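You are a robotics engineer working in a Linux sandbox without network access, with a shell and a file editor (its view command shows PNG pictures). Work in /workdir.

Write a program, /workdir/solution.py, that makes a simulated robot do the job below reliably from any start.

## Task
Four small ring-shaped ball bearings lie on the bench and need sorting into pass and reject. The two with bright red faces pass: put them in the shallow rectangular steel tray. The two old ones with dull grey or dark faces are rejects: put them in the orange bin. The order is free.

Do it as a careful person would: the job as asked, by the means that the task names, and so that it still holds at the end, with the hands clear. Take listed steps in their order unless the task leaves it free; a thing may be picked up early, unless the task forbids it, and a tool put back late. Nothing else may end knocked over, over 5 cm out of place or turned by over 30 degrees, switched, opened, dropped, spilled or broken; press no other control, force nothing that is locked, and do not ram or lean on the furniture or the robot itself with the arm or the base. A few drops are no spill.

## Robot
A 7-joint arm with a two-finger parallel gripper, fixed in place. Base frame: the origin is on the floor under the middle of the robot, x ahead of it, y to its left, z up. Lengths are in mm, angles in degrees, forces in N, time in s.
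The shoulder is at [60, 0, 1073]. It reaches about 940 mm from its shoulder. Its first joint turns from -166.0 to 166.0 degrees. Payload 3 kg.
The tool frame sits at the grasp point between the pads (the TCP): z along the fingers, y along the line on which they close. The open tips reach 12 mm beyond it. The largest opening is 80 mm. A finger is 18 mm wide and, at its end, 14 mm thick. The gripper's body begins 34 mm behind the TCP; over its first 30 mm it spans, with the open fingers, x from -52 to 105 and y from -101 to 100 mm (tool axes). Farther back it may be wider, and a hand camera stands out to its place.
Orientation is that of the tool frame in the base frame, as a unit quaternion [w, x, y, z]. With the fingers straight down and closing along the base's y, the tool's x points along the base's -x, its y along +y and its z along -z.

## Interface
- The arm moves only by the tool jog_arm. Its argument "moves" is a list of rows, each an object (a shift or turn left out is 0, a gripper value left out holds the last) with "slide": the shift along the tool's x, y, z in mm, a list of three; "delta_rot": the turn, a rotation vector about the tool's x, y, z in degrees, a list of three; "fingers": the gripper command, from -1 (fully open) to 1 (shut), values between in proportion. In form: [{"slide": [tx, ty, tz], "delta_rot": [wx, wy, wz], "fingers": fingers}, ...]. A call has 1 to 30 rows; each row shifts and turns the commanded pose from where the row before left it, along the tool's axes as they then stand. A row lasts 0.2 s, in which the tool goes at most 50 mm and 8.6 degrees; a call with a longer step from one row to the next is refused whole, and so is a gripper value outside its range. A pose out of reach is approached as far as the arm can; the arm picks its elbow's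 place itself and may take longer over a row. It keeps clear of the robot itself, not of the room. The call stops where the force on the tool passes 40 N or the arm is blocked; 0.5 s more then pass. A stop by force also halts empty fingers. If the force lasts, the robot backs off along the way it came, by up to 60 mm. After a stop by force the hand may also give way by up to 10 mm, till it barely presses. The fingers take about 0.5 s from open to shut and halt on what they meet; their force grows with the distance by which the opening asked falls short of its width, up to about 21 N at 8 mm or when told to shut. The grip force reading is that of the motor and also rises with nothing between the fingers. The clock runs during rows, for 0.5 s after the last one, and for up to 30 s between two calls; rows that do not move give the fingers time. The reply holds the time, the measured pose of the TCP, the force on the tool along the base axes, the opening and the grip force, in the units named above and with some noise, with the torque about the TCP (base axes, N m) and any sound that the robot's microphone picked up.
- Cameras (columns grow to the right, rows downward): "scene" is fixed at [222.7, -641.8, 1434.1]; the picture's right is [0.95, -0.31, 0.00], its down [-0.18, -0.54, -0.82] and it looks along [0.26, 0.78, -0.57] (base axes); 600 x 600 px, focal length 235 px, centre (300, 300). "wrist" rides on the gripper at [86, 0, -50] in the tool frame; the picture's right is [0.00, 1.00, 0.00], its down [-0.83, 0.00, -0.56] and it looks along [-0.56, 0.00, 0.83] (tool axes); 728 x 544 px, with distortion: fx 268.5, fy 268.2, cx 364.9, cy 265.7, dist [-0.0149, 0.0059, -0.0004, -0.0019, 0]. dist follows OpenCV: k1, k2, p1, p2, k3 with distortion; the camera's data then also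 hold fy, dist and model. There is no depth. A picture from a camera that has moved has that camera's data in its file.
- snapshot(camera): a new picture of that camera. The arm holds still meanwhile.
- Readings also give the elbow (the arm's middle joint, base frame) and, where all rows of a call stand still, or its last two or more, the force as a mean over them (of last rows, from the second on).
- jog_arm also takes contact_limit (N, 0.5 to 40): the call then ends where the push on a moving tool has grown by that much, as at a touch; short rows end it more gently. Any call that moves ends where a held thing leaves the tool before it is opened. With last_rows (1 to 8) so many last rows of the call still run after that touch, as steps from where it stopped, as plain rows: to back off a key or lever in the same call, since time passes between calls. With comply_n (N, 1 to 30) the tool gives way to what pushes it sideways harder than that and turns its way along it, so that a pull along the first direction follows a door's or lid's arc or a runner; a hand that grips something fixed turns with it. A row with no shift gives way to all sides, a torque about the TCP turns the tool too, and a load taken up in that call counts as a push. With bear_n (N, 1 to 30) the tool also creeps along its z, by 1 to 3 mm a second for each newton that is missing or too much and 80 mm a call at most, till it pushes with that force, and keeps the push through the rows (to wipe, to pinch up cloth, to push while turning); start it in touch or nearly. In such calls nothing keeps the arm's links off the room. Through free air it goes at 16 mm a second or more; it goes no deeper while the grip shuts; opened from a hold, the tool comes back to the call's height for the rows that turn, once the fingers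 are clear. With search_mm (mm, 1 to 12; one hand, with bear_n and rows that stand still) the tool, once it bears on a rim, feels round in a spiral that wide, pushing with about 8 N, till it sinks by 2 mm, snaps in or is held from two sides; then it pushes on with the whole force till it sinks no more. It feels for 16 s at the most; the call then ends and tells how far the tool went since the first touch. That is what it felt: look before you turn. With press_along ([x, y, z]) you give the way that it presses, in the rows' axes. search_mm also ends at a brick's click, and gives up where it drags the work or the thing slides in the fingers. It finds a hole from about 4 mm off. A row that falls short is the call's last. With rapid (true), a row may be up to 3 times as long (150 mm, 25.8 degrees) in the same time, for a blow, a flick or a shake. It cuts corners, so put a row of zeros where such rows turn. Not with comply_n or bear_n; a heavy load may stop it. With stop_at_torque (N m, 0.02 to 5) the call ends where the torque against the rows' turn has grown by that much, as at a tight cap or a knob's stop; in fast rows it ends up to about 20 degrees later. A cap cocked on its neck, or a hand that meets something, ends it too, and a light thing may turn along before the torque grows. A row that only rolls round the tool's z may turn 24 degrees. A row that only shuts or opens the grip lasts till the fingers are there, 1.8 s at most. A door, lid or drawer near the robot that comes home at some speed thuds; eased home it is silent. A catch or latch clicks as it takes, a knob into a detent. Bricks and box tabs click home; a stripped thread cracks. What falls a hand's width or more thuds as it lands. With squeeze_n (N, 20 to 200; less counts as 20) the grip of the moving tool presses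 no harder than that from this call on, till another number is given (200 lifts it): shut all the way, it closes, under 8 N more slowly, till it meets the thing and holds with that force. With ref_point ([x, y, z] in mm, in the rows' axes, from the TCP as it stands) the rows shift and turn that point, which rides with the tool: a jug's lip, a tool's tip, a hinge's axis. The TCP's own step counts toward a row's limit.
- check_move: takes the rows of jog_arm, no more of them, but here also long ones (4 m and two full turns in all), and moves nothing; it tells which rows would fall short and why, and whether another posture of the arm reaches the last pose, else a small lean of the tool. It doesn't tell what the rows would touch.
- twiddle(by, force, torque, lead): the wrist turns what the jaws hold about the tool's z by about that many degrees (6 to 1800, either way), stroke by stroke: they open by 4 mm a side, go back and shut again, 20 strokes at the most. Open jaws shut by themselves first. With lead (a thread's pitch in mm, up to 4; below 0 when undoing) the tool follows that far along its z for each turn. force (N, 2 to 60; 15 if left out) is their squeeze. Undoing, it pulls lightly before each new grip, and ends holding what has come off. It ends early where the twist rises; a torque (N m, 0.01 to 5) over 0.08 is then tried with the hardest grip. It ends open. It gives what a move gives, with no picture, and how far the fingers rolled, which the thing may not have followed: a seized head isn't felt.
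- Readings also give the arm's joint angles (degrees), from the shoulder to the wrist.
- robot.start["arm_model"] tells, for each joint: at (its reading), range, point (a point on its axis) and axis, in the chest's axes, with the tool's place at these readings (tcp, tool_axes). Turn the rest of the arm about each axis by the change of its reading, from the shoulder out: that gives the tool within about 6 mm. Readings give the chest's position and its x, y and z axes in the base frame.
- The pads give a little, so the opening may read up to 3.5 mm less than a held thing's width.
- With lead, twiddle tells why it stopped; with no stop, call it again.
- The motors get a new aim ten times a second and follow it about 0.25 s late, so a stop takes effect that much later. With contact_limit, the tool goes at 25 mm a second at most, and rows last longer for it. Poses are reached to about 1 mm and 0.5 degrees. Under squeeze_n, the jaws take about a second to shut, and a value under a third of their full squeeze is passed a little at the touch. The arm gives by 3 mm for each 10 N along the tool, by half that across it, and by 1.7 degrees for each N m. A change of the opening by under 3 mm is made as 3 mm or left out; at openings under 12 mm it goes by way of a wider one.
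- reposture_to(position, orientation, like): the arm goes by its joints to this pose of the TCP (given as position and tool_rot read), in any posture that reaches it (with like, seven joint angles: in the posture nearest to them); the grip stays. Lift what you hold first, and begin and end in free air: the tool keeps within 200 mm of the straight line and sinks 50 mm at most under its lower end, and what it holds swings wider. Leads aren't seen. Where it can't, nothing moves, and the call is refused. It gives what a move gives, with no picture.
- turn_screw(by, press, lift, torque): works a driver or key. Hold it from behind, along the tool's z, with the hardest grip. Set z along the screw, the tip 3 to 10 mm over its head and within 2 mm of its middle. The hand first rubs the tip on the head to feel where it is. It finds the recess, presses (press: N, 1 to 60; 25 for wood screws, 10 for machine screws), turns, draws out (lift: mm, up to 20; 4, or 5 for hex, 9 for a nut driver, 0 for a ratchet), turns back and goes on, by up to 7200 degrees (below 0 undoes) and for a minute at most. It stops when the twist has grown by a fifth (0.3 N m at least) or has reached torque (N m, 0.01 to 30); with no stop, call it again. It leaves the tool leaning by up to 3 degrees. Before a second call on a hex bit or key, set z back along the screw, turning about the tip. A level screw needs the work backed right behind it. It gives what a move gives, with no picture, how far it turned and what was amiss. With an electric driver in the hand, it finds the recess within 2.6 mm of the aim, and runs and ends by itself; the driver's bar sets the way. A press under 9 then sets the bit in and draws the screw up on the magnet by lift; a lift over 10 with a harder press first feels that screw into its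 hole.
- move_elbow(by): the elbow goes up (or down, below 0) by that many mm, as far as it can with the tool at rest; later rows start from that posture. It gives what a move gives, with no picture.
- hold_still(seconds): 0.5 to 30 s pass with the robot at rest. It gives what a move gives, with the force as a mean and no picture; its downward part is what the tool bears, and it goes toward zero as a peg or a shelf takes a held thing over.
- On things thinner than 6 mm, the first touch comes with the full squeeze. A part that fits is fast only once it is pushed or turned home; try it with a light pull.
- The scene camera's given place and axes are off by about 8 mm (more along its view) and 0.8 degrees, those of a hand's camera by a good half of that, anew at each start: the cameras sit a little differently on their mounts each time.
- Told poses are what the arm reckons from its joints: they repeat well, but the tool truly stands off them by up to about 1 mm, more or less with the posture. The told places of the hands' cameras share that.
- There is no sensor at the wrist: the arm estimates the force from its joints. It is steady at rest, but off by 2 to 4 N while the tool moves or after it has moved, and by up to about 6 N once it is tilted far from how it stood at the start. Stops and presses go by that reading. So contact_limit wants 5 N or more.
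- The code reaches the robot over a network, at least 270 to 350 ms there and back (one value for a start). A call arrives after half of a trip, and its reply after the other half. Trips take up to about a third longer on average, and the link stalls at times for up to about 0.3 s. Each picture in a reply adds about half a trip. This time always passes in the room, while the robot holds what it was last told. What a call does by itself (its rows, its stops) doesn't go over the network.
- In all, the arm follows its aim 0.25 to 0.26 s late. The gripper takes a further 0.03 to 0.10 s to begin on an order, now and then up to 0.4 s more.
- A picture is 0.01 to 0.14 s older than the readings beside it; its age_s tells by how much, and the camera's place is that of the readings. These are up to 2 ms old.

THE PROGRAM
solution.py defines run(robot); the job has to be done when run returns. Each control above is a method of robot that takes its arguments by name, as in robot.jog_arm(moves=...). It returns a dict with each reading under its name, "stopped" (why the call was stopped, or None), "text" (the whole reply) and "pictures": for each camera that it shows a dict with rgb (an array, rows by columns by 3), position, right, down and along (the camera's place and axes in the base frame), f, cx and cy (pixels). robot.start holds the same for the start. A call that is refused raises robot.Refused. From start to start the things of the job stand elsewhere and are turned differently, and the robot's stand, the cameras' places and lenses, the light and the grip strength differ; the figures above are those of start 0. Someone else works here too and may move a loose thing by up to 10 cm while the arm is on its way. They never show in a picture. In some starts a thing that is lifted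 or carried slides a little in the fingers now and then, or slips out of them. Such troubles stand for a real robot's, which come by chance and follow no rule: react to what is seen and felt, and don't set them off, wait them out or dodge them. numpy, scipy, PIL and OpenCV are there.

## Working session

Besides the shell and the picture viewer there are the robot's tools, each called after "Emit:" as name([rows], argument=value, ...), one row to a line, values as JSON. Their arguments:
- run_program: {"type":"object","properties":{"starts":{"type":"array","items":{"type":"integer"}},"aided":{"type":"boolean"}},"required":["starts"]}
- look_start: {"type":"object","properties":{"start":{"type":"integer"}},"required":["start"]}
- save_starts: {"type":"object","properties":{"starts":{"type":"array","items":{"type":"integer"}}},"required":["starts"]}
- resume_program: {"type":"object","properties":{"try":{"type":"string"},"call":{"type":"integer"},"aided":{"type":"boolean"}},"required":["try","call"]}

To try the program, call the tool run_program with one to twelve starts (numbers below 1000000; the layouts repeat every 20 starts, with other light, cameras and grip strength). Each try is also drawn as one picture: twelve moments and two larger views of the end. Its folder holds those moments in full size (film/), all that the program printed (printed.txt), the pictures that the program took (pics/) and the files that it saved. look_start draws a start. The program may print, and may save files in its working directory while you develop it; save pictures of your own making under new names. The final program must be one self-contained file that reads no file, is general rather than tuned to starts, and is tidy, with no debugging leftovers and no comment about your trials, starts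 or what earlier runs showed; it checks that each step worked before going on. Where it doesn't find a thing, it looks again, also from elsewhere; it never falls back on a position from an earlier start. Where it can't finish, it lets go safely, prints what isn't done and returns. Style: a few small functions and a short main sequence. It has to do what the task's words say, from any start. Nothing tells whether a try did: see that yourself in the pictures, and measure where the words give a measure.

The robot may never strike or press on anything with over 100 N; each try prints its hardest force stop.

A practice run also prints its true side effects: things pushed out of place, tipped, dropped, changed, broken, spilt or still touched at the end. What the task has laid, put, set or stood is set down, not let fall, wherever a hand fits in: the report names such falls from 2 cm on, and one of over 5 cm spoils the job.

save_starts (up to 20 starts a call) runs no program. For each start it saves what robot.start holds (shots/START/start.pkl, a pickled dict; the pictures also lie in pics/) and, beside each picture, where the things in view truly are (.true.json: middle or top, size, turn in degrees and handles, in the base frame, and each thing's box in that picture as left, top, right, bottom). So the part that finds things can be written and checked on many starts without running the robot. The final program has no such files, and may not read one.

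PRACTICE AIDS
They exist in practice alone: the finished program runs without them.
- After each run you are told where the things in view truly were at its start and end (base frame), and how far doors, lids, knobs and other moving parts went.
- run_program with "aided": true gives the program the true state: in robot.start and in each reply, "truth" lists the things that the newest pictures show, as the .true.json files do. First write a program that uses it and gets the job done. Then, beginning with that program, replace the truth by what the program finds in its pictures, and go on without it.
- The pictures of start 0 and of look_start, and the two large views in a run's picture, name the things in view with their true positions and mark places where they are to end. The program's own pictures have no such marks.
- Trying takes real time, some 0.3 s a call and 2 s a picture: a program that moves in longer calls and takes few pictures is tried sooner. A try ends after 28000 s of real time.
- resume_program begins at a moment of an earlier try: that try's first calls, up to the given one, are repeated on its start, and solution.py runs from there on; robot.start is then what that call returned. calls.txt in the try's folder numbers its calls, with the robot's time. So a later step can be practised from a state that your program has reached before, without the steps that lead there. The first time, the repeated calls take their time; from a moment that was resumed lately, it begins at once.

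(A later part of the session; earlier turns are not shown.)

Emit:
run_program(starts=[1,2,3,5,6,8,12,16], aided=true)

```text
start 1: the program ran to its end; ended at 191 s after 125 calls; force stops 0; side effects: none; picture: runs/004_start1/film.png
truly, at the start (base frame, mm): red-sealed bearing middle [184.0, 695.0, 886.0], turned 28.0 degrees; steel parts tray middle [76.0, 785.0, 891.0], turned 114.0 degrees; red-sealed bearing middle [355.0, 552.0, 886.0], turned -47.0 degrees; old bearing middle [140.0, 586.0, 887.0], turned 82.0 degrees; orange parts bin middle [339.0, 403.0, 915.0], turned 129.0 degrees; old bearing middle [182.0, 501.0, 887.0], turned 160.0 degrees
truly, at the end (base frame, mm): red-sealed bearing middle [102.0, 778.0, 890.0], turned 139.0 degrees; steel parts tray middle [76.0, 785.0, 891.0], turned 114.0 degrees; red-sealed bearing middle [53.0, 789.0, 890.0], turned -100.0 degrees; old bearing middle [313.0, 413.0, 890.0], turned 55.0 degrees; orange parts bin middle [339.0, 403.0, 915.0], turned 129.0 degrees; old bearing middle [355.0, 388.0, 890.0], turned -120.0 degrees; fitted regulator middle [241.0, 878.0, 1022.0], turned -45.0 degrees; regulator screw middle [264.0, 868.0, 1009.0], turned -45.0 degrees; regulator screw middle [231.0, 901.0, 1009.0], turned -45.0 degrees; clean alternator middle [261.0, 898.0, 956.0], turned -45.0 degrees; shaft nut middle [413.0, 739.0, 1026.0], turned -25.0 degrees; ribbed pulley middle [413.0, 739.0, 1017.0], turned -25.0 degrees; upper middle drawer middle [45.0, 791.0, 736.0], slid to 0.0 (shut 0.0, open 320.0); pulley-up alternator middle [414.0, 739.0, 956.0], turned -25.0 degrees; wire brush middle [396.0, 950.0, 903.0], turned -43.0 degrees
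truly, parts that move: upper right drawer slides from 0 (shut) to 320 (open) mm: 0 at the start, 0 to 0 on the way, 0 at the end; upper middle drawer slides from 0 (shut) to 320 (open) mm: 0 at the start, 0 to 0 on the way, 0 at the end; lower middle drawer slides from 0 (shut) to 320 (open) mm: 0 at the start, 0 to 0 on the way, 0 at the end; lower right drawer slides from 0 (shut) to 320 (open) mm: 0 at the start, 0 to 0 on the way, 0 at the end
 force on the tool changed by as much as was asked; the commanded pose now lies on the r
  t160.7 go [182.  501.  897.6] [-4.  0.] -> [181.8, 500.3, 897.0] [-3.7  0. ] w 67.2 0.0 [-0.6, 0.1, 0.9] 
  grip 0 49.0 33.9 
HELD ('old bearing', 51.0) [182.0, 501.0, 887.0] [183.0, 500.0, 944.0] 0 rel [-0.8 -0.6 10.2]
  t163.6 go [182. 501. 954.] [-4.  0.] -> [182.2, 500.6, 954.2] [-3.7  0. ] w 49.0 33.8 [0.3, 0.1, 0.0] 
plan (np.float64(5.669690132141113), array([356.57418751, 381.85572362, 923.        ]), array([75.30484647,  5.        ]), np.float32(6.0179), np.float64(439.9901474034369))
HELD ('old bearing', 51.0) [183.0, 500.0, 944.0] [182.0, 501.0, 999.0] 0 rel [-0.3 -0.  11. ]
  t165.9 go [ 182.2  500.6 1010. ] [-4.  0.] -> [181.7, 501.1, 1010.0] [-3.7  0.1] w 49.0 33.9 [-1.2, -0.5, -0.3] 
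HELD ('old bearing', 51.0) [182.0, 501.0, 999.0] [351.0, 444.0, 1069.0] 5 rel [-1.1 -0.3  9.9]
  t169.0 go [ 349.7  443.9 1078.6] [75.  5.] -> [350.6, 443.9, 1079.0] [74.7  5.1] w 49.0 34.1 [0.1, 0.0, -0.7] 
plan (np.float64(5.669690132141113), array([356.57418751, 381.85572362, 923.        ]), array([75.30484647,  5.        ]), np.float32(6.0179), np.float64(439.9901474034369))
HELD ('old bearing', 51.0) [350.0, 444.0, 1069.0] [356.0, 382.0, 979.0] 5 rel [-0.5 -0.3 10.8]
  t172.2 go [356.6 381.9 990. ] [75.  5.] -> [355.8, 382.4, 989.8] [75.8  4.6] w 49.0 33.5 [-0.8, -0.7, 0.6] 
HELD ('old bearing', 51.0) [356.0, 382.0, 980.0] [357.0, 381.0, 920.0] 5 rel [-0.3 -0.3 10.8]
  t175.9 go [356.6 381.9 931. ] [75.  5.] -> [356.9, 381.7, 930.8] [75.3  5.1] w 49.0 34.6 [-1.2, -0.7, -0.1] 
HELD ('old bearing', 51.0) [357.0, 381.0, 920.0] [356.0, 382.0, 907.0] 5 rel [-0.8 -0.  10.9]
  t177.9 go [356.6 381.9 918. ] [75.  5.] -> [356.0, 382.2, 917.9] [75.3  5.1] w 49.0 33.6 [-0.5, -0.1, 0.0] 
  grip 57.0 57.1 0.2 
MOVED ('old bearing', 51.0) [356.0, 382.0, 907.0] [355.0, 388.0, 890.0] 0 rel [-16.1   2.9 118.1]
  t180.9 go [ 356.6  381.9 1009. ] [75.  5.] -> [356.8, 381.3, 1009.0] [75.3  4.9] w 57.1 0.0 [-1.0, -0.9, 1.0] 
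  grip 80 80.1 0.0 
  t183.6 go [ 357.1  381.6 1030. ] [75.  5.] -> [357.4, 381.5, 1030.0] [75.3  5. ] w 80.1 0.0 [0.0, 0.1, 0.6] 
  t185.0 go [ 339.  403. 1110.] [55. -0.] -> [338.6, 403.0, 1109.4] [55.3  0.1] w 80.1 0.0 [0.0, -2.0, 0.1] 
  t188.6 go [  73.2  649.9 1080. ] [ 89. -14.] -> [73.4, 650.1, 1081.2] [ 88.8 -13.9] w 80.1 0.1 [-1.1, -0.8, 1.6] 
  t189.9 go [  74.3  699.9 1080. ] [ 89. -14.] -> [74.1, 700.0, 1079.6] [ 88.9 -13.6] w 80.1 0.0 [-0.7, -1.2, 1.0]

start 2: the program ran to its end; ended at 213 s after 125 calls; force stops 0; side effects: none; picture: runs/004_start2/film.png
truly, at the start (base frame, mm): red-sealed bearing middle [314.0, 324.0, 886.0], turned -135.0 degrees; steel parts tray middle [-12.0, 829.0, 891.0], turned 2.0 degrees; red-sealed bearing middle [298.0, 545.0, 886.0], turned 79.0 degrees; old bearing middle [327.0, 424.0, 887.0], turned -72.0 degrees; orange parts bin middle [443.0, 211.0, 915.0], turned 157.0 degrees; old bearing middle [264.0, 380.0, 887.0], turned 51.0 degrees; shaft nut middle [414.0, 668.0, 1026.0], turned -25.0 degrees; ribbed pulley middle [414.0, 668.0, 1017.0], turned -25.0 degrees; bright rotor middle [511.0, 568.0, 929.0], turned -45.0 degrees
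truly, at the end (base frame, mm): red-sealed bearing middle [-28.0, 807.0, 890.0], turned 28.0 degrees; steel parts tray middle [-12.0, 829.0, 891.0], turned 1.0 degrees; red-sealed bearing middle [8.0, 843.0, 890.0], turned -83.0 degrees; old bearing middle [416.0, 222.0, 890.0], turned -101.0 degrees; orange parts bin middle [443.0, 211.0, 915.0], turned 157.0 degrees; old bearing middle [469.0, 201.0, 890.0], turned 18.0 degrees; fitted regulator middle [241.0, 807.0, 1022.0], turned -45.0 degrees; regulator screw middle [232.0, 830.0, 1009.0], turned -45.0 degrees; regulator screw middle [265.0, 797.0, 1009.0], turned -45.0 degrees; clean alternator middle [262.0, 827.0, 956.0], turned -45.0 degrees; upper middle drawer middle [45.0, 720.0, 736.0], slid to 0.0 (shut 0.0, open 320.0); sealed white parts bag middle [-110.0, 1040.0, 904.0]; ribbed pulley middle [414.0, 668.0, 1017.0], turned -25.0 degrees; black screwdriver middle [-199.0, 996.0, 892.0], turned 10.0 degrees; pulley-up alternator middle [414.0, 668.0, 956.0], turned -25.0 degrees
truly, parts that move: upper right drawer slides from 0 (shut) to 320 (open) mm: 0 at the start, 0 to 0 on the way, 0 at the end; vice jaw slides from 0 (shut) to 90 (open) mm: 30 at the start, 30 to 30 on the way, 30 at the end; upper middle drawer slides from 0 (shut) to 320 (open) mm: 0 at the start, 0 to 0 on the way, 0 at the end; lower right drawer slides from 0 (shut) to 320 (open) mm: 0 at the start, 0 to 0 on the way, 0 at the end; lower middle drawer slides from 0 (shut) to 320 (open) mm: 0 at the start, 0 to 0 on the way, 0 at the end; tool case lid turns from 0 (shut) to 110 (open) degrees: -0 at the start, -0 to -0 on the way, -0 at the end; vice handle turns from 0 (shut) to 6480 (open) degrees: 2160 at the start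, 2160 to 2160 on the way, 2160 at the end
on the tool changed by as much as was asked; the commanded pose now lies on the r
  t182.0 go [264.  380.  897.3] [62.  0.] -> [263.3, 379.7, 897.7] [61.7  0.1] w 67.5 0.1 [0.7, -1.1, 0.0] 
  grip 0 49.3 35.0 
HELD ('old bearing', 51.0) [264.0, 380.0, 887.0] [264.0, 380.0, 943.0] 0 rel [-0.3  0.3 10.8]
  t185.1 go [264. 380. 954.] [62.  0.] -> [264.1, 379.6, 953.8] [62.3 -0.1] w 49.3 34.7 [-0.4, -1.2, -2.0] 
plan (np.float64(6.758729934692383), array([468.54400968, 200.15721118, 923.        ]), array([28.85097713,  0.        ]), np.float32(6.1443), np.float64(395.29044895581933))
HELD ('old bearing', 51.0) [264.0, 380.0, 943.0] [264.0, 380.0, 999.0] 0 rel [-0.2  0.2 10.9]
  t187.4 go [ 264.1  379.6 1010. ] [62. -0.] -> [264.0, 379.7, 1009.9] [62.3 -0.1] w 49.3 34.6 [1.2, 0.0, -1.8] 
HELD ('old bearing', 51.0) [264.0, 380.0, 999.0] [471.0, 225.0, 1071.0] 0 rel [-0.3 -0.3  9.9]
  t189.8 go [ 470.1  225.9 1081.8] [29.  0.] -> [470.6, 225.1, 1080.9] [28.4  0.1] w 49.3 35.1 [1.1, 0.7, 0.5] 
plan (np.float64(6.758729934692383), array([468.54400968, 200.15721118, 923.        ]), array([28.85097713,  0.        ]), np.float32(6.1443), np.float64(395.29044895581933))
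HELD ('old bearing', 51.0) [471.0, 225.0, 1070.0] [469.0, 199.0, 979.0] 0 rel [-0.2 -0.6 10.7]
  t192.8 go [468.5 200.2 990. ] [29.  0.] -> [468.5, 199.5, 989.7] [29.   0.1] w 49.3 35.1 [0.8, 0.0, 0.1] 
HELD ('old bearing', 51.0) [469.0, 199.0, 979.0] [468.0, 200.0, 921.0] 0 rel [-0.1  0.6 10.4]
  t196.6 go [468.5 200.2 931. ] [29.  0.] -> [468.2, 199.5, 931.4] [29.   0.2] w 49.3 35.0 [0.9, 0.5, 0.1] 
HELD ('old bearing', 51.0) [468.0, 200.0, 921.0] [469.0, 201.0, 908.0] 0 rel [-0.3  0.3 10.1]
  t198.6 go [468.5 200.2 918. ] [29.  0.] -> [468.9, 200.6, 918.1] [29.   0.1] w 49.3 35.2 [2.1, -0.2, -0.7] 
  grip 57.0 57.2 0.0 
MOVED ('old bearing', 51.0) [469.0, 201.0, 908.0] [469.0, 201.0, 890.0] 0 rel [ -1.6   0.7 119.4]
  t202.1 go [ 468.5  200.2 1009. ] [29.  0.] -> [467.6, 200.0, 1009.4] [28.6 -0.1] w 57.2 0.1 [0.9, -0.8, 1.1] 
  grip 80 79.9 0.0 
  t204.9 go [ 467.6  200.3 1030. ] [29.  0.] -> [467.4, 200.0, 1029.5] [28.6  0. ] w 79.9 0.1 [1.1, -0.3, -0.1] 
  t206.3 go [ 443.  211. 1110.] [29. -0.] -> [442.7, 211.1, 1110.7] [28.7 -0.1] w 79.9 0.1 [2.0, -1.8, 0.0] 
  t211.3 go [   3.8  647.6 1080. ] [ 95. -18.] -> [2.3, 646.0, 1082.5] [ 95.1 -17.7] w 79.9 0.0 [0.5, -0.1, 1.5] 
  t212.5 go [-6.000e-01  6.974e+02  1.080e+03] [ 95. -18.] -> [-0.6, 697.5, 1080.4] [ 95.1 -17.7] w 79.9 0.0 [-0.1, 0.0, 1.2]

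start 3: the program ran to its end; ended at 201 s after 127 calls; force stops 0; side effects: none; picture: runs/004_start3/film.png
truly, at the start (base frame, mm): red-sealed bearing middle [128.0, 602.0, 886.0], turned 10.0 degrees; steel parts tray middle [19.0, 759.0, 891.0], turned 139.0 degrees; red-sealed bearing middle [180.0, 494.0, 886.0], turned -79.0 degrees; old bearing middle [168.0, 663.0, 887.0], turned -156.0 degrees; orange parts bin middle [414.0, 421.0, 915.0], turned 51.0 degrees; old bearing middle [272.0, 430.0, 887.0], turned -135.0 degrees
truly, at the end (base frame, mm): red-sealed bearing middle [41.0, 740.0, 890.0], turned 35.0 degrees; steel parts tray middle [19.0, 759.0, 891.0], turned 139.0 degrees; red-sealed bearing middle [1.0, 776.0, 890.0], turned -62.0 degrees; old bearing middle [396.0, 399.0, 890.0], turned 122.0 degrees; orange parts bin middle [414.0, 421.0, 915.0], turned 51.0 degrees; old bearing middle [432.0, 442.0, 890.0], turned -109.0 degrees; fitted regulator middle [241.0, 878.0, 1022.0], turned -45.0 degrees; regulator screw middle [265.0, 868.0, 1009.0], turned -45.0 degrees; clean alternator middle [262.0, 898.0, 956.0], turned -45.0 degrees; upper middle drawer middle [45.0, 791.0, 736.0], slid to 0.0 (shut 0.0, open 320.0); ribbed pulley middle [414.0, 739.0, 1017.0], turned -25.0 degrees; pulley-up alternator middle [414.0, 739.0, 956.0], turned -25.0 degrees
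truly, parts that move: upper right drawer slides from 0 (shut) to 320 (open) mm: 0 at the start, 0 to 0 on the way, 0 at the end; upper middle drawer slides from 0 (shut) to 320 (open) mm: 0 at the start, 0 to 0 on the way, 0 at the end; lower middle drawer slides from 0 (shut) to 320 (open) mm: 0 at the start, 0 to 0 on the way, 0 at the end; lower right drawer slides from 0 (shut) to 320 (open) mm: 0 at the start, 0 to 0 on the way, 0 at the end; vice jaw slides from 0 (shut) to 90 (open) mm: 30 at the start, 30 to 30 on the way, 30 at the end
the force on the tool changed by as much as was asked; the commanded pose now lies on the r
  t169.9 go [272.  430.  897.3] [-26.   0.] -> [271.6, 430.2, 897.2] [-26.1  -0. ] w 67.2 0.1 [-0.1, 0.0, -0.5] 
  grip 0 49.4 27.9 
HELD ('old bearing', 51.0) [272.0, 430.0, 887.0] [272.0, 430.0, 943.0] 0 rel [ 0.1  0.6 10.9]
  t173.0 go [272. 430. 954.] [-26.   0.] -> [271.8, 429.4, 953.9] [-26.1  -0.1] w 49.4 27.6 [0.7, 0.0, -2.2] 
plan (np.float64(6.11968994140625), array([431.46364085, 442.56580043, 923.        ]), array([-0.05897256,  0.        ]), np.float32(6.0179), np.float64(511.3808744280227))
HELD ('old bearing', 51.0) [272.0, 430.0, 943.0] [272.0, 430.0, 999.0] 0 rel [ 0.1  0.4 10.2]
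  t175.4 go [ 271.8  429.4 1010. ] [-26.  -0.] -> [271.9, 429.6, 1009.2] [-26.1  -0.1] w 49.4 28.2 [0.3, 1.3, -0.9] 
HELD ('old bearing', 51.0) [272.0, 430.0, 999.0] [445.0, 421.0, 1073.0] 0 rel [ 0.2 -0.1 10.5]
  t177.5 go [ 444.9  421.  1081.8] [-0.  0.] -> [445.2, 421.1, 1083.5] [-0.2 -0.1] w 49.4 27.5 [-0.4, 1.9, -1.4] 
plan (np.float64(6.11968994140625), array([431.46364085, 442.56580043, 923.        ]), array([-0.05897256,  0.        ]), np.float32(6.0179), np.float64(511.3808744280227))
HELD ('old bearing', 51.0) [445.0, 421.0, 1073.0] [431.0, 443.0, 980.0] 0 rel [-0.2  0.3 10.1]
  t180.6 go [431.5 442.6 990. ] [-0.  0.] -> [430.8, 442.7, 990.1] [ 0.2 -0.1] w 49.4 27.9 [0.3, 0.3, -0.3] 
HELD ('old bearing', 51.0) [431.0, 442.0, 980.0] [432.0, 442.0, 921.0] 0 rel [0.  0.3 9.8]
  t184.4 go [431.5 442.6 931. ] [-0.  0.] -> [432.0, 441.7, 930.8] [-0.3  0. ] w 49.4 27.6 [0.3, 0.2, 0.2] 
HELD ('old bearing', 51.0) [432.0, 442.0, 921.0] [431.0, 442.0, 908.0] 0 rel [ 0.3 -0.2 10. ]
  t186.6 go [431.5 442.6 918. ] [-0.  0.] -> [431.3, 442.2, 918.0] [0.2 0.1] w 49.4 27.5 [0.9, 0.5, 1.3] 
  grip 57.0 57.3 0.1 
MOVED ('old bearing', 51.0) [431.0, 442.0, 908.0] [432.0, 442.0, 890.0] 0 rel [ -1.4  -0.2 118.9]
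  t189.8 go [ 431.5  442.6 1009. ] [-0.  0.] -> [430.8, 442.9, 1008.9] [-0.3  0.1] w 57.3 0.1 [0.8, -1.1, 0.0] 
  grip 80 80.0 0.0 
  t192.7 go [ 431.1  443.  1030. ] [-0.  0.] -> [431.3, 443.0, 1029.9] [-0.3 -0.1] w 80.0 0.0 [1.2, 0.3, -0.1] 
  t195.0 go [ 414.  421. 1110.] [50. -0.] -> [413.6, 421.0, 1109.8] [50.2 -0.1] w 80.0 0.0 [1.4, 0.5, 0.5] 
  t199.1 go [  24.9  649.1 1080. ] [ 93. -12.] -> [26.0, 650.6, 1081.5] [ 93.3 -11.7] w 80.0 0.0 [0.1, -2.0, 0.4] 
  t200.3 go [  22.2  699.  1080. ] [ 93. -12.] -> [21.4, 698.5, 1080.3] [ 92.8 -11.5] w 80.0 0.1 [0.8, -0.8, 0.4]

start 5: the program ran to its end; ended at 234 s after 144 calls; force stops 0; side effects: none; picture: runs/004_start5/film.png
truly, at the start (base frame, mm): red-sealed bearing middle [419.0, 390.0, 886.0], turned 17.0 degrees; steel parts tray middle [549.0, 617.0, 891.0], turned 33.0 degrees; red-sealed bearing middle [613.0, 183.0, 886.0], turned 137.0 degrees; old bearing middle [421.0, 283.0, 887.0], turned 48.0 degrees; orange parts bin middle [597.0, -59.0, 915.0], turned -104.0 degrees; old bearing middle [538.0, 331.0, 887.0], turned 79.0 degrees; shaft nut middle [765.0, 230.0, 1026.0], turned -70.0 degrees; ribbed pulley middle [765.0, 230.0, 1017.0], turned -70.0 degrees; rusty rotor middle [763.0, -30.0, 929.0], turned -90.0 degrees; bright rotor middle [763.0, 90.0, 929.0], turned -90.0 degrees; pulley-up alternator middle [765.0, 230.0, 956.0], turned -70.0 degrees
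truly, at the end (base frame, mm): red-sealed bearing middle [524.0, 601.0, 890.0], turned 141.0 degrees; steel parts tray middle [549.0, 617.0, 891.0], turned 33.0 degrees; red-sealed bearing middle [572.0, 626.0, 890.0], turned 14.0 degrees; old bearing middle [589.0, -87.0, 890.0], turned 33.0 degrees; orange parts bin middle [597.0, -59.0, 915.0], turned -104.0 degrees; old bearing middle [604.0, -32.0, 890.0], turned 69.0 degrees; fitted regulator middle [741.0, 450.0, 1022.0], turned -90.0 degrees; regulator screw middle [751.0, 473.0, 1009.0], turned -90.0 degrees; clean alternator middle [770.0, 450.0, 956.0], turned -90.0 degrees; upper middle drawer middle [541.0, 527.0, 736.0], slid to 0.0 (shut 0.0, open 320.0); sealed white parts bag middle [658.0, 863.0, 904.0]; ribbed pulley middle [765.0, 230.0, 1017.0], turned -70.0 degrees; black screwdriver middle [564.0, 894.0, 892.0], turned -35.0 degrees; pulley-up alternator middle [765.0, 230.0, 956.0], turned -70.0 degrees
truly, parts that move: vice jaw slides from 0 (shut) to 90 (open) mm: 30 at the start, 30 to 30 on the way, 30 at the end; upper right drawer slides from 0 (shut) to 320 (open) mm: 0 at the start, 0 to 0 on the way, 0 at the end; upper middle drawer slides from 0 (shut) to 320 (open) mm: 0 at the start, 0 to 0 on the way, 0 at the end; lower middle drawer slides from 0 (shut) to 320 (open) mm: 0 at the start, 0 to 0 on the way, 0 at the end; lower right drawer slides from 0 (shut) to 320 (open) mm: 0 at the start, 0 to 0 on the way, 0 at the end; tool case lid turns from 0 (shut) to 110 (open) degrees: -0 at the start, -0 to -0 on the way, -0 at the end; vice handle turns from 0 (shut) to 6480 (open) degrees: 2160 at the start, 2160 to 2160 on the way, 2160 at the end; lamp switch turns from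 -12 (shut) to 12 (open) degrees: 12 at the start, 12 to 12 on the way, 12 at the end
11: the force on the tool changed by as much as was asked; the commanded pose now lies on the r
  t202.1 go [538.  331.  897.2] [35.  0.] -> [537.3, 331.1, 896.9] [34.8  0. ] w 66.7 0.0 [0.8, -0.6, -1.4] 
  grip 0 49.0 26.0 
HELD ('old bearing', 51.0) [538.0, 331.0, 887.0] [539.0, 331.0, 944.0] 0 rel [-1.  -0.2  9.7]
  t204.7 go [538. 331. 954.] [35.  0.] -> [538.1, 330.6, 953.7] [34.7 -0.1] w 49.0 25.4 [0.3, -0.1, -1.1] 
plan (np.float64(6.002999782562256), array([603.7133326, -32.0742936, 923.       ]), array([23.73008105,  0.        ]), np.float32(5.73), np.float64(479.7353870386094))
HELD ('old bearing', 51.0) [539.0, 331.0, 944.0] [538.0, 331.0, 1000.0] 0 rel [-0.4 -0.3  9.9]
  t207.2 go [ 538.1  330.6 1010. ] [35. -0.] -> [537.5, 331.0, 1009.9] [34.7 -0.3] w 49.0 25.8 [0.9, 0.2, -2.8] 
HELD ('old bearing', 51.0) [538.0, 331.0, 1000.0] [625.0, -47.0, 1068.0] 0 rel [ 0.2 -0.2 14.2]
  t210.5 go [ 625.3  -46.6 1081.8] [24.  0.] -> [625.2, -46.7, 1082.2] [23.8  0.3] w 48.7 25.6 [1.7, 0.8, -1.1] 
plan (np.float64(6.002999782562256), array([603.7133326, -32.0742936, 923.       ]), array([23.73008105,  0.        ]), np.float32(5.73), np.float64(479.7353870386094))
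HELD ('old bearing', 51.0) [626.0, -47.0, 1068.0] [605.0, -32.0, 976.0] 0 rel [-0.3 -0.5 14.7]
  t213.7 go [603.7 -32.1 990. ] [24.  0.] -> [604.5, -31.6, 990.7] [23.8 -0.1] w 48.7 25.7 [0.4, -1.7, -0.3] 
HELD ('old bearing', 51.0) [605.0, -32.0, 976.0] [604.0, -32.0, 916.0] 0 rel [-0.4  0.  14.5]
  t217.3 go [603.7 -32.1 931. ] [24.  0.] -> [603.6, -32.2, 930.5] [23.8 -0.2] w 48.7 25.1 [0.1, 0.4, 0.5] 
HELD ('old bearing', 51.0) [604.0, -32.0, 916.0] [604.0, -32.0, 903.0] 0 rel [-0.4 -0.  14.5]
  t219.4 go [603.7 -32.1 918. ] [24.  0.] -> [603.6, -32.1, 917.5] [23.8  0.2] w 48.7 25.5 [-0.5, -1.0, -0.6] 
  grip 57.0 56.8 0.0 
MOVED ('old bearing', 51.0) [604.0, -32.0, 903.0] [604.0, -32.0, 890.0] 0 rel [ -1.2   0.3 118.9]
  t222.8 go [ 603.7  -32.1 1009. ] [24.  0.] -> [602.9, -32.3, 1008.9] [23.8  0. ] w 56.8 0.0 [1.6, -1.5, -1.9] 
  grip 80 79.8 0.0 
  t225.5 go [ 603.1  -32.5 1030. ] [24. -0.] -> [602.8, -32.5, 1030.0] [23.8 -0.2] w 79.8 0.0 [0.3, 0.0, -1.2] 
  t227.3 go [ 597.  -59. 1110.] [-6. -0.] -> [596.6, -58.9, 1109.8] [-6.5 -0.1] w 79.8 0.0 [2.2, 0.1, -0.8] 
  t232.1 go [ 463.7  509.4 1080. ] [ 52. -14.] -> [463.9, 509.9, 1079.7] [ 51.6 -13.7] w 79.8 0.0 [0.1, -1.8, 0.5] 
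  t233.3 go [ 494.8  548.6 1080. ] [ 52. -14.] -> [494.0, 548.1, 1080.0] [ 51.5 -13.9] w 79.8 0.1 [-1.1, -0.9, 0.7]

start 6: the program ran to its end; ended at 228 s after 149 calls; force stops 0; side effects: none; picture: runs/004_start6/film.png
truly, at the start (base frame, mm): red-sealed bearing middle [175.0, 601.0, 886.0], turned 66.0 degrees; steel parts tray middle [107.0, 767.0, 891.0], turned 86.0 degrees; red-sealed bearing middle [363.0, 578.0, 886.0], turned -121.0 degrees; old bearing middle [297.0, 701.0, 887.0], turned 0.0 degrees; orange parts bin middle [515.0, 421.0, 915.0], turned 96.0 degrees; old bearing middle [308.0, 434.0, 887.0], turned 32.0 degrees
truly, at the end (base frame, mm): red-sealed bearing middle [104.0, 736.0, 890.0], turned -147.0 degrees; steel parts tray middle [107.0, 767.0, 891.0], turned 86.0 degrees; red-sealed bearing middle [108.0, 790.0, 890.0], turned 13.0 degrees; old bearing middle [358.0, 723.0, 887.0], turned 7.0 degrees; orange parts bin middle [515.0, 421.0, 915.0], turned 96.0 degrees; old bearing middle [308.0, 434.0, 887.0], turned 32.0 degrees; fitted regulator middle [277.0, 913.0, 1022.0], turned -45.0 degrees; clean alternator middle [297.0, 933.0, 956.0], turned -45.0 degrees; ribbed pulley middle [456.0, 777.0, 1017.0], turned -26.0 degrees; upper middle drawer middle [80.0, 826.0, 736.0], slid to 0.0 (shut 0.0, open 320.0); pulley-up alternator middle [456.0, 777.0, 956.0], turned -26.0 degrees
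truly, parts that move: vice jaw slides from 0 (shut) to 90 (open) mm: 30 at the start, 30 to 30 on the way, 30 at the end; upper right drawer slides from 0 (shut) to 320 (open) mm: 0 at the start, 0 to 0 on the way, 0 at the end; upper middle drawer slides from 0 (shut) to 320 (open) mm: 0 at the start, 0 to 0 on the way, 0 at the end; lower middle drawer slides from 0 (shut) to 320 (open) mm: 0 at the start, 0 to 0 on the way, 0 at the end; lower right drawer slides from 0 (shut) to 320 (open) mm: 0 at the start, 0 to 0 on the way, 0 at the end
] [68.  0.] -> [357.1, 724.2, 914.6] [67.7 -0.1] w 62.8 0.2 [-4.3, 0.5, 1.1] 
  t191.6 go [358. 723. 888.] [68.  0.] -> [357.4, 723.6, 912.9] [67.8 -0.2] w 62.8 0.1 [-2.1, -0.1, -0.3] stopped in row 2: the force on the tool changed by as much as was asked; the commanded pose now lies on the ro
  t192.6 go [358.  723.  917.9] [68.  0.] -> [356.7, 723.2, 917.1] [67.6  0.1] w 62.8 0.1 [-5.8, -1.9, -1.3] 
  grip 0 0.0 20.1 
  t195.3 go [358. 723. 954.] [68.  0.] -> [360.1, 722.9, 954.2] [67.3  0.2] w 0.0 19.1 [-1.1, 0.0, -0.4] 
LOST
  grip 80 79.9 0.1 
  t198.2 go [ 359.6  723.1 1030. ] [67.  0.] -> [360.5, 722.5, 1029.5] [67.3  0.2] w 79.9 0.1 [-0.3, -0.5, -0.6] 
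  t200.0 go [ 327.9  646.7 1140. ] [ 67. -14.] -> [327.1, 646.6, 1137.7] [ 67.2 -13.7] w 79.9 0.1 [0.1, 1.1, -2.2] 
== take ('old bearing', 47.0) [358.0, 723.0, 887.0] 0
plan (np.float64(0.0), array([358., 723., 894.]), array([67.59993875,  0.        ]), np.float32(0.0), np.float64(703.9658991854666))
  grip 63.0 63.0 0.0 
  t203.5 go [ 358.  723. 1030.] [68.  0.] -> [358.3, 723.0, 1031.2] [67.7  0.1] w 63.0 0.1 [-0.9, -1.0, -0.3] 
  t204.7 go [358. 723. 984.] [68.  0.] -> [357.5, 723.8, 983.7] [67.7 -0.2] w 63.0 0.1 [-1.9, -0.3, 0.7] 
  t206.6 go [358. 723. 914.] [68.  0.] -> [357.8, 722.9, 914.0] [67.8 -0.2] w 63.0 0.0 [-2.3, 1.2, 0.4] 
  t207.9 go [358. 723. 888.] [68.  0.] -> [357.7, 722.6, 912.8] [67.8 -0.2] w 63.0 0.1 [-2.8, -1.3, 0.2] stopped in row 3: the force on the tool changed by as much as was asked; the commanded pose now lies on the ro
  t209.1 go [358.  723.  917.8] [68.  0.] -> [357.0, 723.2, 916.6] [67.8  0.3] w 63.0 0.1 [-6.3, -1.0, -2.8] 
  grip 0 0.0 18.3 
  t211.9 go [358. 723. 954.] [68.  0.] -> [360.3, 722.3, 954.3] [67.4  0.1] w 0.0 18.0 [-1.0, 0.1, -0.9] 
LOST
  grip 80 79.9 0.1 
  t214.7 go [ 360.2  722.8 1030. ] [67.  0.] -> [360.8, 722.7, 1029.4] [67.5 -0.2] w 79.9 0.1 [0.4, 0.6, -1.2] 
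  t216.4 go [ 328.5  646.5 1140. ] [ 67. -14.] -> [327.6, 647.3, 1139.6] [ 67.2 -13.3] w 79.9 0.0 [0.9, 1.5, -0.7] 
  grip 80 79.9 0.1 
  t219.3 go [ 308.4  600.7 1110. ] [ 67. -13.] -> [308.2, 601.1, 1110.6] [ 67.2 -13.4] w 79.9 0.1 [-0.7, 0.9, -0.8] 
  t221.8 go [ 515.  421. 1110.] [43. -0.] -> [514.6, 420.4, 1109.3] [42.6  0.2] w 79.9 0.0 [-0.7, 0.5, -0.4] 
  t225.9 go [  99.8  648.8 1080. ] [ 86. -12.] -> [99.5, 647.5, 1080.4] [ 86.7 -12.4] w 79.9 0.1 [-0.4, 1.0, -1.1] 
  t227.1 go [ 102.8  698.7 1080. ] [ 86. -12.] -> [102.4, 699.0, 1080.1] [ 86.4 -12.2] w 79.9 0.1 [-1.5, 0.3, -0.3]

start 8: the program ran to its end; ended at 324 s after 175 calls; force stops 1, the hardest at 40 N; side effects: none; picture: runs/004_start8/film.png
truly, at the start (base frame, mm): red-sealed bearing middle [111.0, 643.0, 886.0], turned 122.0 degrees; steel parts tray middle [0.0, 788.0, 891.0], turned -33.0 degrees; red-sealed bearing middle [292.0, 622.0, 886.0], turned 111.0 degrees; old bearing middle [194.0, 871.0, 887.0], turned 50.0 degrees; orange parts bin middle [503.0, 398.0, 915.0], turned 78.0 degrees; old bearing middle [339.0, 445.0, 887.0], turned -39.0 degrees
truly, at the end (base frame, mm): red-sealed bearing middle [28.0, 790.0, 890.0], turned -108.0 degrees; steel parts tray middle [0.0, 788.0, 891.0], turned -33.0 degrees; red-sealed bearing middle [-23.0, 782.0, 890.0], turned 96.0 degrees; old bearing middle [194.0, 871.0, 887.0], turned 50.0 degrees; orange parts bin middle [503.0, 398.0, 915.0], turned 78.0 degrees; old bearing middle [339.0, 445.0, 887.0], turned -39.0 degrees; fitted regulator middle [241.0, 949.0, 1022.0], turned -45.0 degrees; regulator screw middle [264.0, 939.0, 1009.0], turned -45.0 degrees; upper middle drawer middle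 [45.0, 862.0, 736.0], slid to 0.0 (shut 0.0, open 320.0); clean alternator middle [261.0, 969.0, 956.0], turned -45.0 degrees; ribbed pulley middle [413.0, 810.0, 1017.0], turned -25.0 degrees; pulley-up alternator middle [414.0, 810.0, 956.0], turned -25.0 degrees
truly, parts that move: vice jaw slides from 0 (shut) to 90 (open) mm: 30 at the start, 30 to 30 on the way, 30 at the end; upper right drawer slides from 0 (shut) to 320 (open) mm: 0 at the start, 0 to 0 on the way, 0 at the end; vice handle turns from 0 (shut) to 6480 (open) degrees: 2160 at the start, 2160 to 2160 on the way, 2160 at the end; upper middle drawer slides from 0 (shut) to 320 (open) mm: 0 at the start, 0 to 0 on the way, 0 at the end; lower middle drawer slides from 0 (shut) to 320 (open) mm: 0 at the start, 0 to 0 on the way, 0 at the end; lower right drawer slides from 0 (shut) to 320 (open) mm: 0 at the start, 0 to 0 on the way, 0 at the end
.1, -1.2] 
  t274.6 go [ 158.1  642.6 1140. ] [ 81. -20.] -> [157.4, 641.9, 1139.9] [ 81.4 -20.3] w 80.0 0.0 [1.1, 1.7, -2.5] 
  t276.6 go [ 165.7  692.  1140. ] [ 81. -20.] -> [165.1, 691.6, 1139.8] [ 81.3 -19.9] w 80.0 0.1 [2.0, -0.7, -1.2] 
== take ('old bearing', 47.0) [194.0, 871.0, 887.0] 0
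plan (np.float64(8.899999618530273), array([192.79767489, 868.80810257, 894.        ]), array([241.25383774,  30.        ]), np.float32(46.54222), np.float64(706.2479527609128))
  grip 63.0 63.0 0.0 
  t280.4 go [ 157.7  642.6 1030. ] [ 81. -20.] -> [157.5, 642.6, 1030.6] [ 81.3 -19.9] w 63.0 0.0 [3.0, 0.9, -1.2] 
  t286.0 go [ 158.2  642.5 1030. ] [241.  30.] -> [156.7, 642.5, 1030.3] [241.4  30. ] w 63.0 0.1 [2.3, 0.2, -2.6] 
  t288.7 go [ 192.8  868.8 1030. ] [241.  30.] -> [194.2, 869.2, 1029.1] [240.9  29.9] w 63.0 0.0 [1.5, 0.4, -1.0] 
  t290.1 go [192.8 868.8 984. ] [241.  30.] -> [192.4, 867.8, 984.2] [241.3  30.4] w 63.0 0.1 [2.0, -0.3, -0.2] 
  t292.2 go [192.8 868.8 914. ] [241.  30.] -> [194.5, 872.9, 930.6] [241.3  32.3] w 63.0 0.0 [5.9, 1.2, 19.4] 
  t293.8 go [192.8 868.8 888. ] [241.  30.] -> [195.0, 873.3, 930.5] [241.3  32.6] w 63.0 0.1 [3.5, -0.8, 0.3] stopped in row 3: the force on the tool changed by as much as was asked; the commanded pose now lies on the ro
  t294.9 go [192.8 868.8 935.5] [241.  30.] -> [192.6, 868.9, 934.7] [241.4  29.7] w 63.0 0.0 [2.9, 0.1, -2.1] 
  grip 0 0.0 24.9 
  t297.8 go [192.8 868.8 954. ] [241.  30.] -> [191.9, 868.6, 953.9] [241.4  30. ] w 0.0 24.1 [0.0, 0.3, -2.6] 
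LOST
  grip 80 80.0 0.1 
  t300.8 go [ 193.   868.7 1030. ] [241.  30.] -> [193.1, 869.1, 1030.1] [241.5  29.7] w 80.0 0.0 [2.8, 1.2, -0.8] 
  t303.5 go [ 158.4  642.5 1140. ] [241.  30.] -> [156.1, 642.6, 1139.1] [241.5  29.9] w 80.0 0.1 [4.0, 2.3, -0.4] 
  t309.1 go [ 158.4  642.5 1140. ] [ 81. -20.] -> [158.7, 642.2, 1140.1] [ 80.8 -20.1] w 80.0 0.1 [1.5, -0.4, -2.5] 
  t310.3 go [ 165.9  691.9 1140. ] [ 81. -20.] -> [166.9, 692.1, 1139.7] [ 81.5 -19.9] w 80.0 0.0 [3.5, 0.3, -1.0] 
  grip 80 80.0 0.0 
  t313.4 go [ 159.2  642.4 1110. ] [ 82. -20.] -> [158.9, 642.0, 1109.9] [ 81.5 -20.2] w 80.0 0.0 [1.3, 0.2, -1.4] 
  t316.8 go [ 503.  398. 1110.] [42. -0.] -> [503.0, 397.8, 1112.2] [42.1 -0.1] w 80.0 0.0 [1.5, 1.4, -0.4] 
  t321.5 go [  10.7  648.1 1080. ] [ 94. -14.] -> [10.4, 650.3, 1080.5] [ 94.  -13.9] w 80.0 0.0 [1.2, 1.6, -0.4] 
  t322.9 go [   6.9  698.  1080. ] [ 94. -14.] -> [7.6, 697.7, 1080.1] [ 94.5 -14.3] w 80.0 0.0 [3.0, 0.9, -1.6]

start 12: the program ran to its end; ended at 181 s after 127 calls; force stops 0; side effects: none; picture: runs/004_start12/film.png
truly, at the start (base frame, mm): red-sealed bearing middle [720.0, 158.0, 886.0], turned -83.0 degrees; steel parts tray middle [699.0, 556.0, 891.0], turned -8.0 degrees; red-sealed bearing middle [647.0, 402.0, 886.0], turned -140.0 degrees; old bearing middle [680.0, 320.0, 887.0], turned -90.0 degrees; orange parts bin middle [632.0, 26.0, 915.0], turned -46.0 degrees; old bearing middle [530.0, 186.0, 887.0], turned 94.0 degrees
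truly, at the end (base frame, mm): red-sealed bearing middle [746.0, 78.0, 886.0], turned -85.0 degrees; steel parts tray middle [699.0, 556.0, 891.0], turned -8.0 degrees; red-sealed bearing middle [647.0, 402.0, 886.0], turned -140.0 degrees; old bearing middle [680.0, 320.0, 887.0], turned -90.0 degrees; orange parts bin middle [632.0, 26.0, 915.0], turned -46.0 degrees; old bearing middle [530.0, 186.0, 887.0], turned 94.0 degrees; fitted regulator middle [841.0, 500.0, 1022.0], turned -90.0 degrees; clean alternator middle [870.0, 500.0, 956.0], turned -90.0 degrees; ribbed pulley middle [865.0, 280.0, 1017.0], turned -70.0 degrees; pulley-up alternator middle [865.0, 280.0, 956.0], turned -70.0 degrees; upper middle drawer middle [641.0, 577.0, 736.0], slid to 0.0 (shut 0.0, open 320.0); wire brush middle [1002.0, 441.0, 903.0], turned -88.0 degrees
truly, parts that move: upper right drawer slides from 0 (shut) to 320 (open) mm: 0 at the start, 0 to 0 on the way, 0 at the end; upper middle drawer slides from 0 (shut) to 320 (open) mm: 0 at the start, 0 to 0 on the way, 0 at the end; lower right drawer slides from 0 (shut) to 320 (open) mm: 0 at the start, 0 to 0 on the way, 0 at the end; vice jaw slides from 0 (shut) to 90 (open) mm: 30 at the start, 30 to 30 on the way, 30 at the end; lamp switch turns from -12 (shut) to 12 (open) degrees: 12 at the start, 12 to 12 on the way, 12 at the end; charger switch turns from -12 (shut) to 12 (open) degrees: -12 at the start, -12 to -12 on the way, -12 at the end
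8.7, 77.9, 910.7] [-13.9  24.7] w 56.0 0.1 [-0.3, 1.0, 1.2] stopped in row 4: the force on the tool changed by as much as was asked; the commanded pose now lies on the ro
  t146.5 go [748.1  77.5 912.7] [-14.  25.] -> [747.9, 77.1, 912.1] [-13.3  25.3] w 56.0 0.1 [0.0, 1.3, -1.1] 
  grip 0 0.0 14.3 
  t149.2 go [748.1  77.5 954. ] [-14.  25.] -> [748.3, 77.5, 953.7] [-13.3  24.8] w 0.0 14.1 [0.0, -0.5, -1.7] 
LOST
  grip 80 79.8 0.0 
  t152.0 go [ 747.7   78.1 1030. ] [-13.  25.] -> [748.1, 77.7, 1030.6] [-13.4  24.7] w 79.8 0.1 [1.3, 0.4, -0.5] 
  t153.8 go [ 747.7   78.1 1140. ] [ 6. -6.] -> [748.1, 78.9, 1139.4] [ 6.5 -5.7] w 79.8 0.0 [-0.1, 0.7, -1.2] 
== take ('red-sealed bearing', 40.0) [746.0, 78.0, 886.0] 0
plan (np.float64(-3.1035872895260113), array([671.93740152, 558.45974319, 898.        ]), array([211.02684134,  25.        ]), np.float64(2.738600015640259), np.float64(666.0473067302963))
plan (np.float64(-0.2), array([748.05459291,  77.50623605, 894.        ]), array([-13.5131783,  25.       ]), np.float32(0.0), np.float64(707.4070113424937))
  grip 56.0 55.9 0.1 
  t159.6 go [ 748.1   77.5 1030. ] [-14.  25.] -> [748.2, 77.2, 1030.4] [-13.7  25.1] w 55.9 0.0 [0.5, 0.8, 2.0] 
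  t160.8 go [748.1  77.5 984. ] [-14.  25.] -> [747.2, 77.3, 983.0] [-13.7  25.3] w 55.9 0.1 [0.7, 0.5, -0.2] 
  t162.5 go [748.1  77.5 914. ] [-14.  25.] -> [748.5, 77.8, 915.0] [-13.3  24.7] w 55.9 0.2 [-0.2, 1.3, 0.2] 
  t164.1 go [748.1  77.5 888. ] [-14.  25.] -> [749.9, 78.4, 910.8] [-13.3  24.7] w 55.9 0.0 [-0.5, 0.7, 1.1] stopped in row 4: the force on the tool changed by as much as was asked; the commanded pose now lies on the ro
  t165.1 go [748.1  77.5 912.8] [-14.  25.] -> [747.2, 76.9, 912.7] [-13.5  24.8] w 55.9 0.0 [1.4, 0.8, -0.7] 
  grip 0 0.0 15.4 
  t167.5 go [748.1  77.5 954. ] [-14.  25.] -> [748.0, 77.8, 953.6] [-13.6  25.1] w 0.0 15.5 [0.7, 0.4, -2.5] 
LOST
  grip 80 79.6 0.0 
  t170.3 go [ 748.    77.7 1030. ] [-14.  25.] -> [747.7, 77.3, 1030.4] [-13.7  25. ] w 79.6 0.1 [-0.1, 1.2, -1.2] 
  t172.1 go [ 748.    77.7 1140. ] [ 6. -6.] -> [748.2, 78.2, 1139.0] [ 6.8 -5.9] w 79.6 0.0 [0.7, 1.3, -1.3] 
  grip 80 79.6 0.0 
  t175.3 go [ 632.   26. 1110.] [ 3. -0.] -> [631.9, 25.9, 1109.9] [2.7 0. ] w 79.6 0.1 [1.2, 1.0, 0.6] 
  t179.0 go [ 550.4  426.7 1080. ] [ 41. -19.] -> [551.6, 427.3, 1080.4] [ 41.  -18.8] w 79.6 0.0 [1.5, -1.5, 0.3] 
  t180.2 go [ 588.1  459.5 1080. ] [ 41. -19.] -> [588.6, 458.1, 1080.8] [ 40.9 -19.1] w 79.6 0.0 [0.1, 0.0, 1.1]

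start 16: the program ran to its end; ended at 181 s after 112 calls; force stops 0; side effects: none; picture: runs/004_start16/film.png
truly, at the start (base frame, mm): red-sealed bearing middle [530.0, 375.0, 886.0], turned -22.0 degrees; steel parts tray middle [468.0, 592.0, 891.0], turned -2.0 degrees; red-sealed bearing middle [502.0, 248.0, 886.0], turned 68.0 degrees; old bearing middle [613.0, 199.0, 887.0], turned 165.0 degrees; orange parts bin middle [569.0, 55.0, 915.0], turned -148.0 degrees; old bearing middle [459.0, 384.0, 887.0], turned 178.0 degrees; rusty rotor middle [763.0, 20.0, 929.0], turned -90.0 degrees; bright rotor middle [763.0, 140.0, 929.0], turned -90.0 degrees; ribbed pulley middle [765.0, 280.0, 1017.0], turned -70.0 degrees; upper right drawer middle [541.0, 52.0, 736.0], slid to 0.0 (shut 0.0, open 320.0)
truly, at the end (base frame, mm): red-sealed bearing middle [438.0, 593.0, 890.0], turned -7.0 degrees; steel parts tray middle [468.0, 592.0, 891.0], turned -2.0 degrees; red-sealed bearing middle [493.0, 591.0, 890.0], turned 84.0 degrees; orange parts bin middle [569.0, 55.0, 915.0], turned -148.0 degrees; old bearing middle [596.0, 72.0, 890.0], turned 121.0 degrees; fitted regulator middle [741.0, 500.0, 1022.0], turned -90.0 degrees; regulator screw middle [751.0, 523.0, 1009.0], turned -90.0 degrees; clean alternator middle [770.0, 500.0, 956.0], turned -90.0 degrees; upper middle drawer middle [541.0, 577.0, 736.0], slid to 0.0 (shut 0.0, open 320.0); sealed white parts bag middle [658.0, 913.0, 904.0]; ribbed pulley middle [765.0, 280.0, 1017.0], turned -70.0 degrees; pulley-up alternator middle [765.0, 280.0, 956.0], turned -70.0 degrees
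truly, parts that move: upper right drawer slides from 0 (shut) to 320 (open) mm: 0 at the start, 0 to 0 on the way, 0 at the end; vice jaw slides from 0 (shut) to 90 (open) mm: 30 at the start, 30 to 30 on the way, 30 at the end; upper middle drawer slides from 0 (shut) to 320 (open) mm: 0 at the start, 0 to 0 on the way, 0 at the end; lower middle drawer slides from 0 (shut) to 320 (open) mm: 0 at the start, 0 to 0 on the way, 0 at the end; lower right drawer slides from 0 (shut) to 320 (open) mm: 0 at the start, 0 to 0 on the way, 0 at the end
tool changed by as much as was asked; the commanded pose now lies on the r
  t148.9 go [459.  384.  897.1] [44.  0.] -> [459.6, 383.8, 896.5] [43.9  0.3] w 67.2 0.1 [0.9, -2.7, -0.8] 
  grip 0 49.0 33.6 
HELD ('old bearing', 51.0) [459.0, 384.0, 887.0] [459.0, 383.0, 945.0] 0 rel [-0.  -0.8  9.5]
  t152.0 go [459. 384. 954.] [44.  0.] -> [458.4, 383.6, 954.5] [44.   0.1] w 49.0 33.4 [-0.9, -0.7, -2.2] 
plan (np.float64(2.812459945678711), array([596.45555711,  72.15613618, 923.        ]), array([-13.83283208,   0.        ]), np.float32(2.7386), np.float64(476.5266510130275))
HELD ('old bearing', 51.0) [459.0, 383.0, 945.0] [459.0, 383.0, 999.0] 0 rel [-0.1 -0.8 10.2]
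  t154.6 go [ 458.4  383.6 1010. ] [44.  0.] -> [458.4, 383.5, 1009.2] [44.   0.1] w 49.0 32.6 [-0.7, -1.4, -2.7] 
HELD ('old bearing', 51.0) [459.0, 383.0, 999.0] [599.0, 47.0, 1071.0] 0 rel [ 0.2 -0.5  9.8]
  t157.7 go [ 599.    47.6 1081.8] [-14.   0.] -> [599.3, 47.4, 1080.8] [-13.7   0.2] w 49.0 33.3 [-0.2, -0.8, -0.2] 
plan (np.float64(2.812459945678711), array([596.45555711,  72.15613618, 923.        ]), array([-13.83283208,   0.        ]), np.float32(2.7386), np.float64(476.5266510130275))
HELD ('old bearing', 51.0) [599.0, 47.0, 1071.0] [596.0, 72.0, 981.0] 1 rel [0.3 0.2 9.5]
  t160.9 go [596.5  72.2 990. ] [-14.   0.] -> [596.2, 71.8, 990.5] [-14.   -0.2] w 49.0 33.1 [-0.9, -0.9, -1.2] 
HELD ('old bearing', 51.0) [596.0, 71.0, 980.0] [596.0, 72.0, 920.0] 1 rel [-0.1 -0.4  9.9]
  t164.7 go [596.5  72.2 931. ] [-14.   0.] -> [595.9, 72.4, 929.9] [-14.1  -0.3] w 49.0 32.9 [-0.7, 0.1, -1.3] 
HELD ('old bearing', 51.0) [596.0, 72.0, 920.0] [596.0, 72.0, 908.0] 0 rel [ 0.3 -0.4  9.8]
  t166.6 go [596.5  72.2 918. ] [-14.   0.] -> [596.4, 72.3, 917.8] [-13.6   0.2] w 49.0 32.8 [-0.9, -2.1, -1.1] 
  grip 57.0 57.0 0.0 
MOVED ('old bearing', 51.0) [596.0, 72.0, 908.0] [596.0, 72.0, 890.0] 0 rel [  0.    0.7 119.6]
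  t169.8 go [ 596.5   72.2 1009. ] [-14.   0.] -> [596.1, 71.3, 1009.6] [-14.    0.1] w 57.0 0.1 [-1.6, -2.6, -0.7] 
  grip 80 79.8 0.0 
  t172.7 go [ 596.5   71.4 1030. ] [-14.   0.] -> [597.0, 72.2, 1029.7] [-14.    0.1] w 79.8 0.0 [-1.7, -1.6, 0.5] 
  t174.2 go [ 569.   55. 1110.] [ 6. -0.] -> [568.7, 53.2, 1110.2] [6.5 0. ] w 79.8 0.0 [-2.0, -1.7, -0.4] 
  t178.7 go [ 428.9  535.2 1080. ] [55. -8.] -> [430.4, 537.0, 1081.6] [55.4 -8.6] w 79.8 0.0 [-0.6, -3.0, -2.1] 
  t179.9 go [ 457.2  576.4 1080. ] [55. -8.] -> [458.7, 576.0, 1081.6] [55.3 -8.1] w 79.8 0.0 [-1.0, -1.7, 0.1]
```

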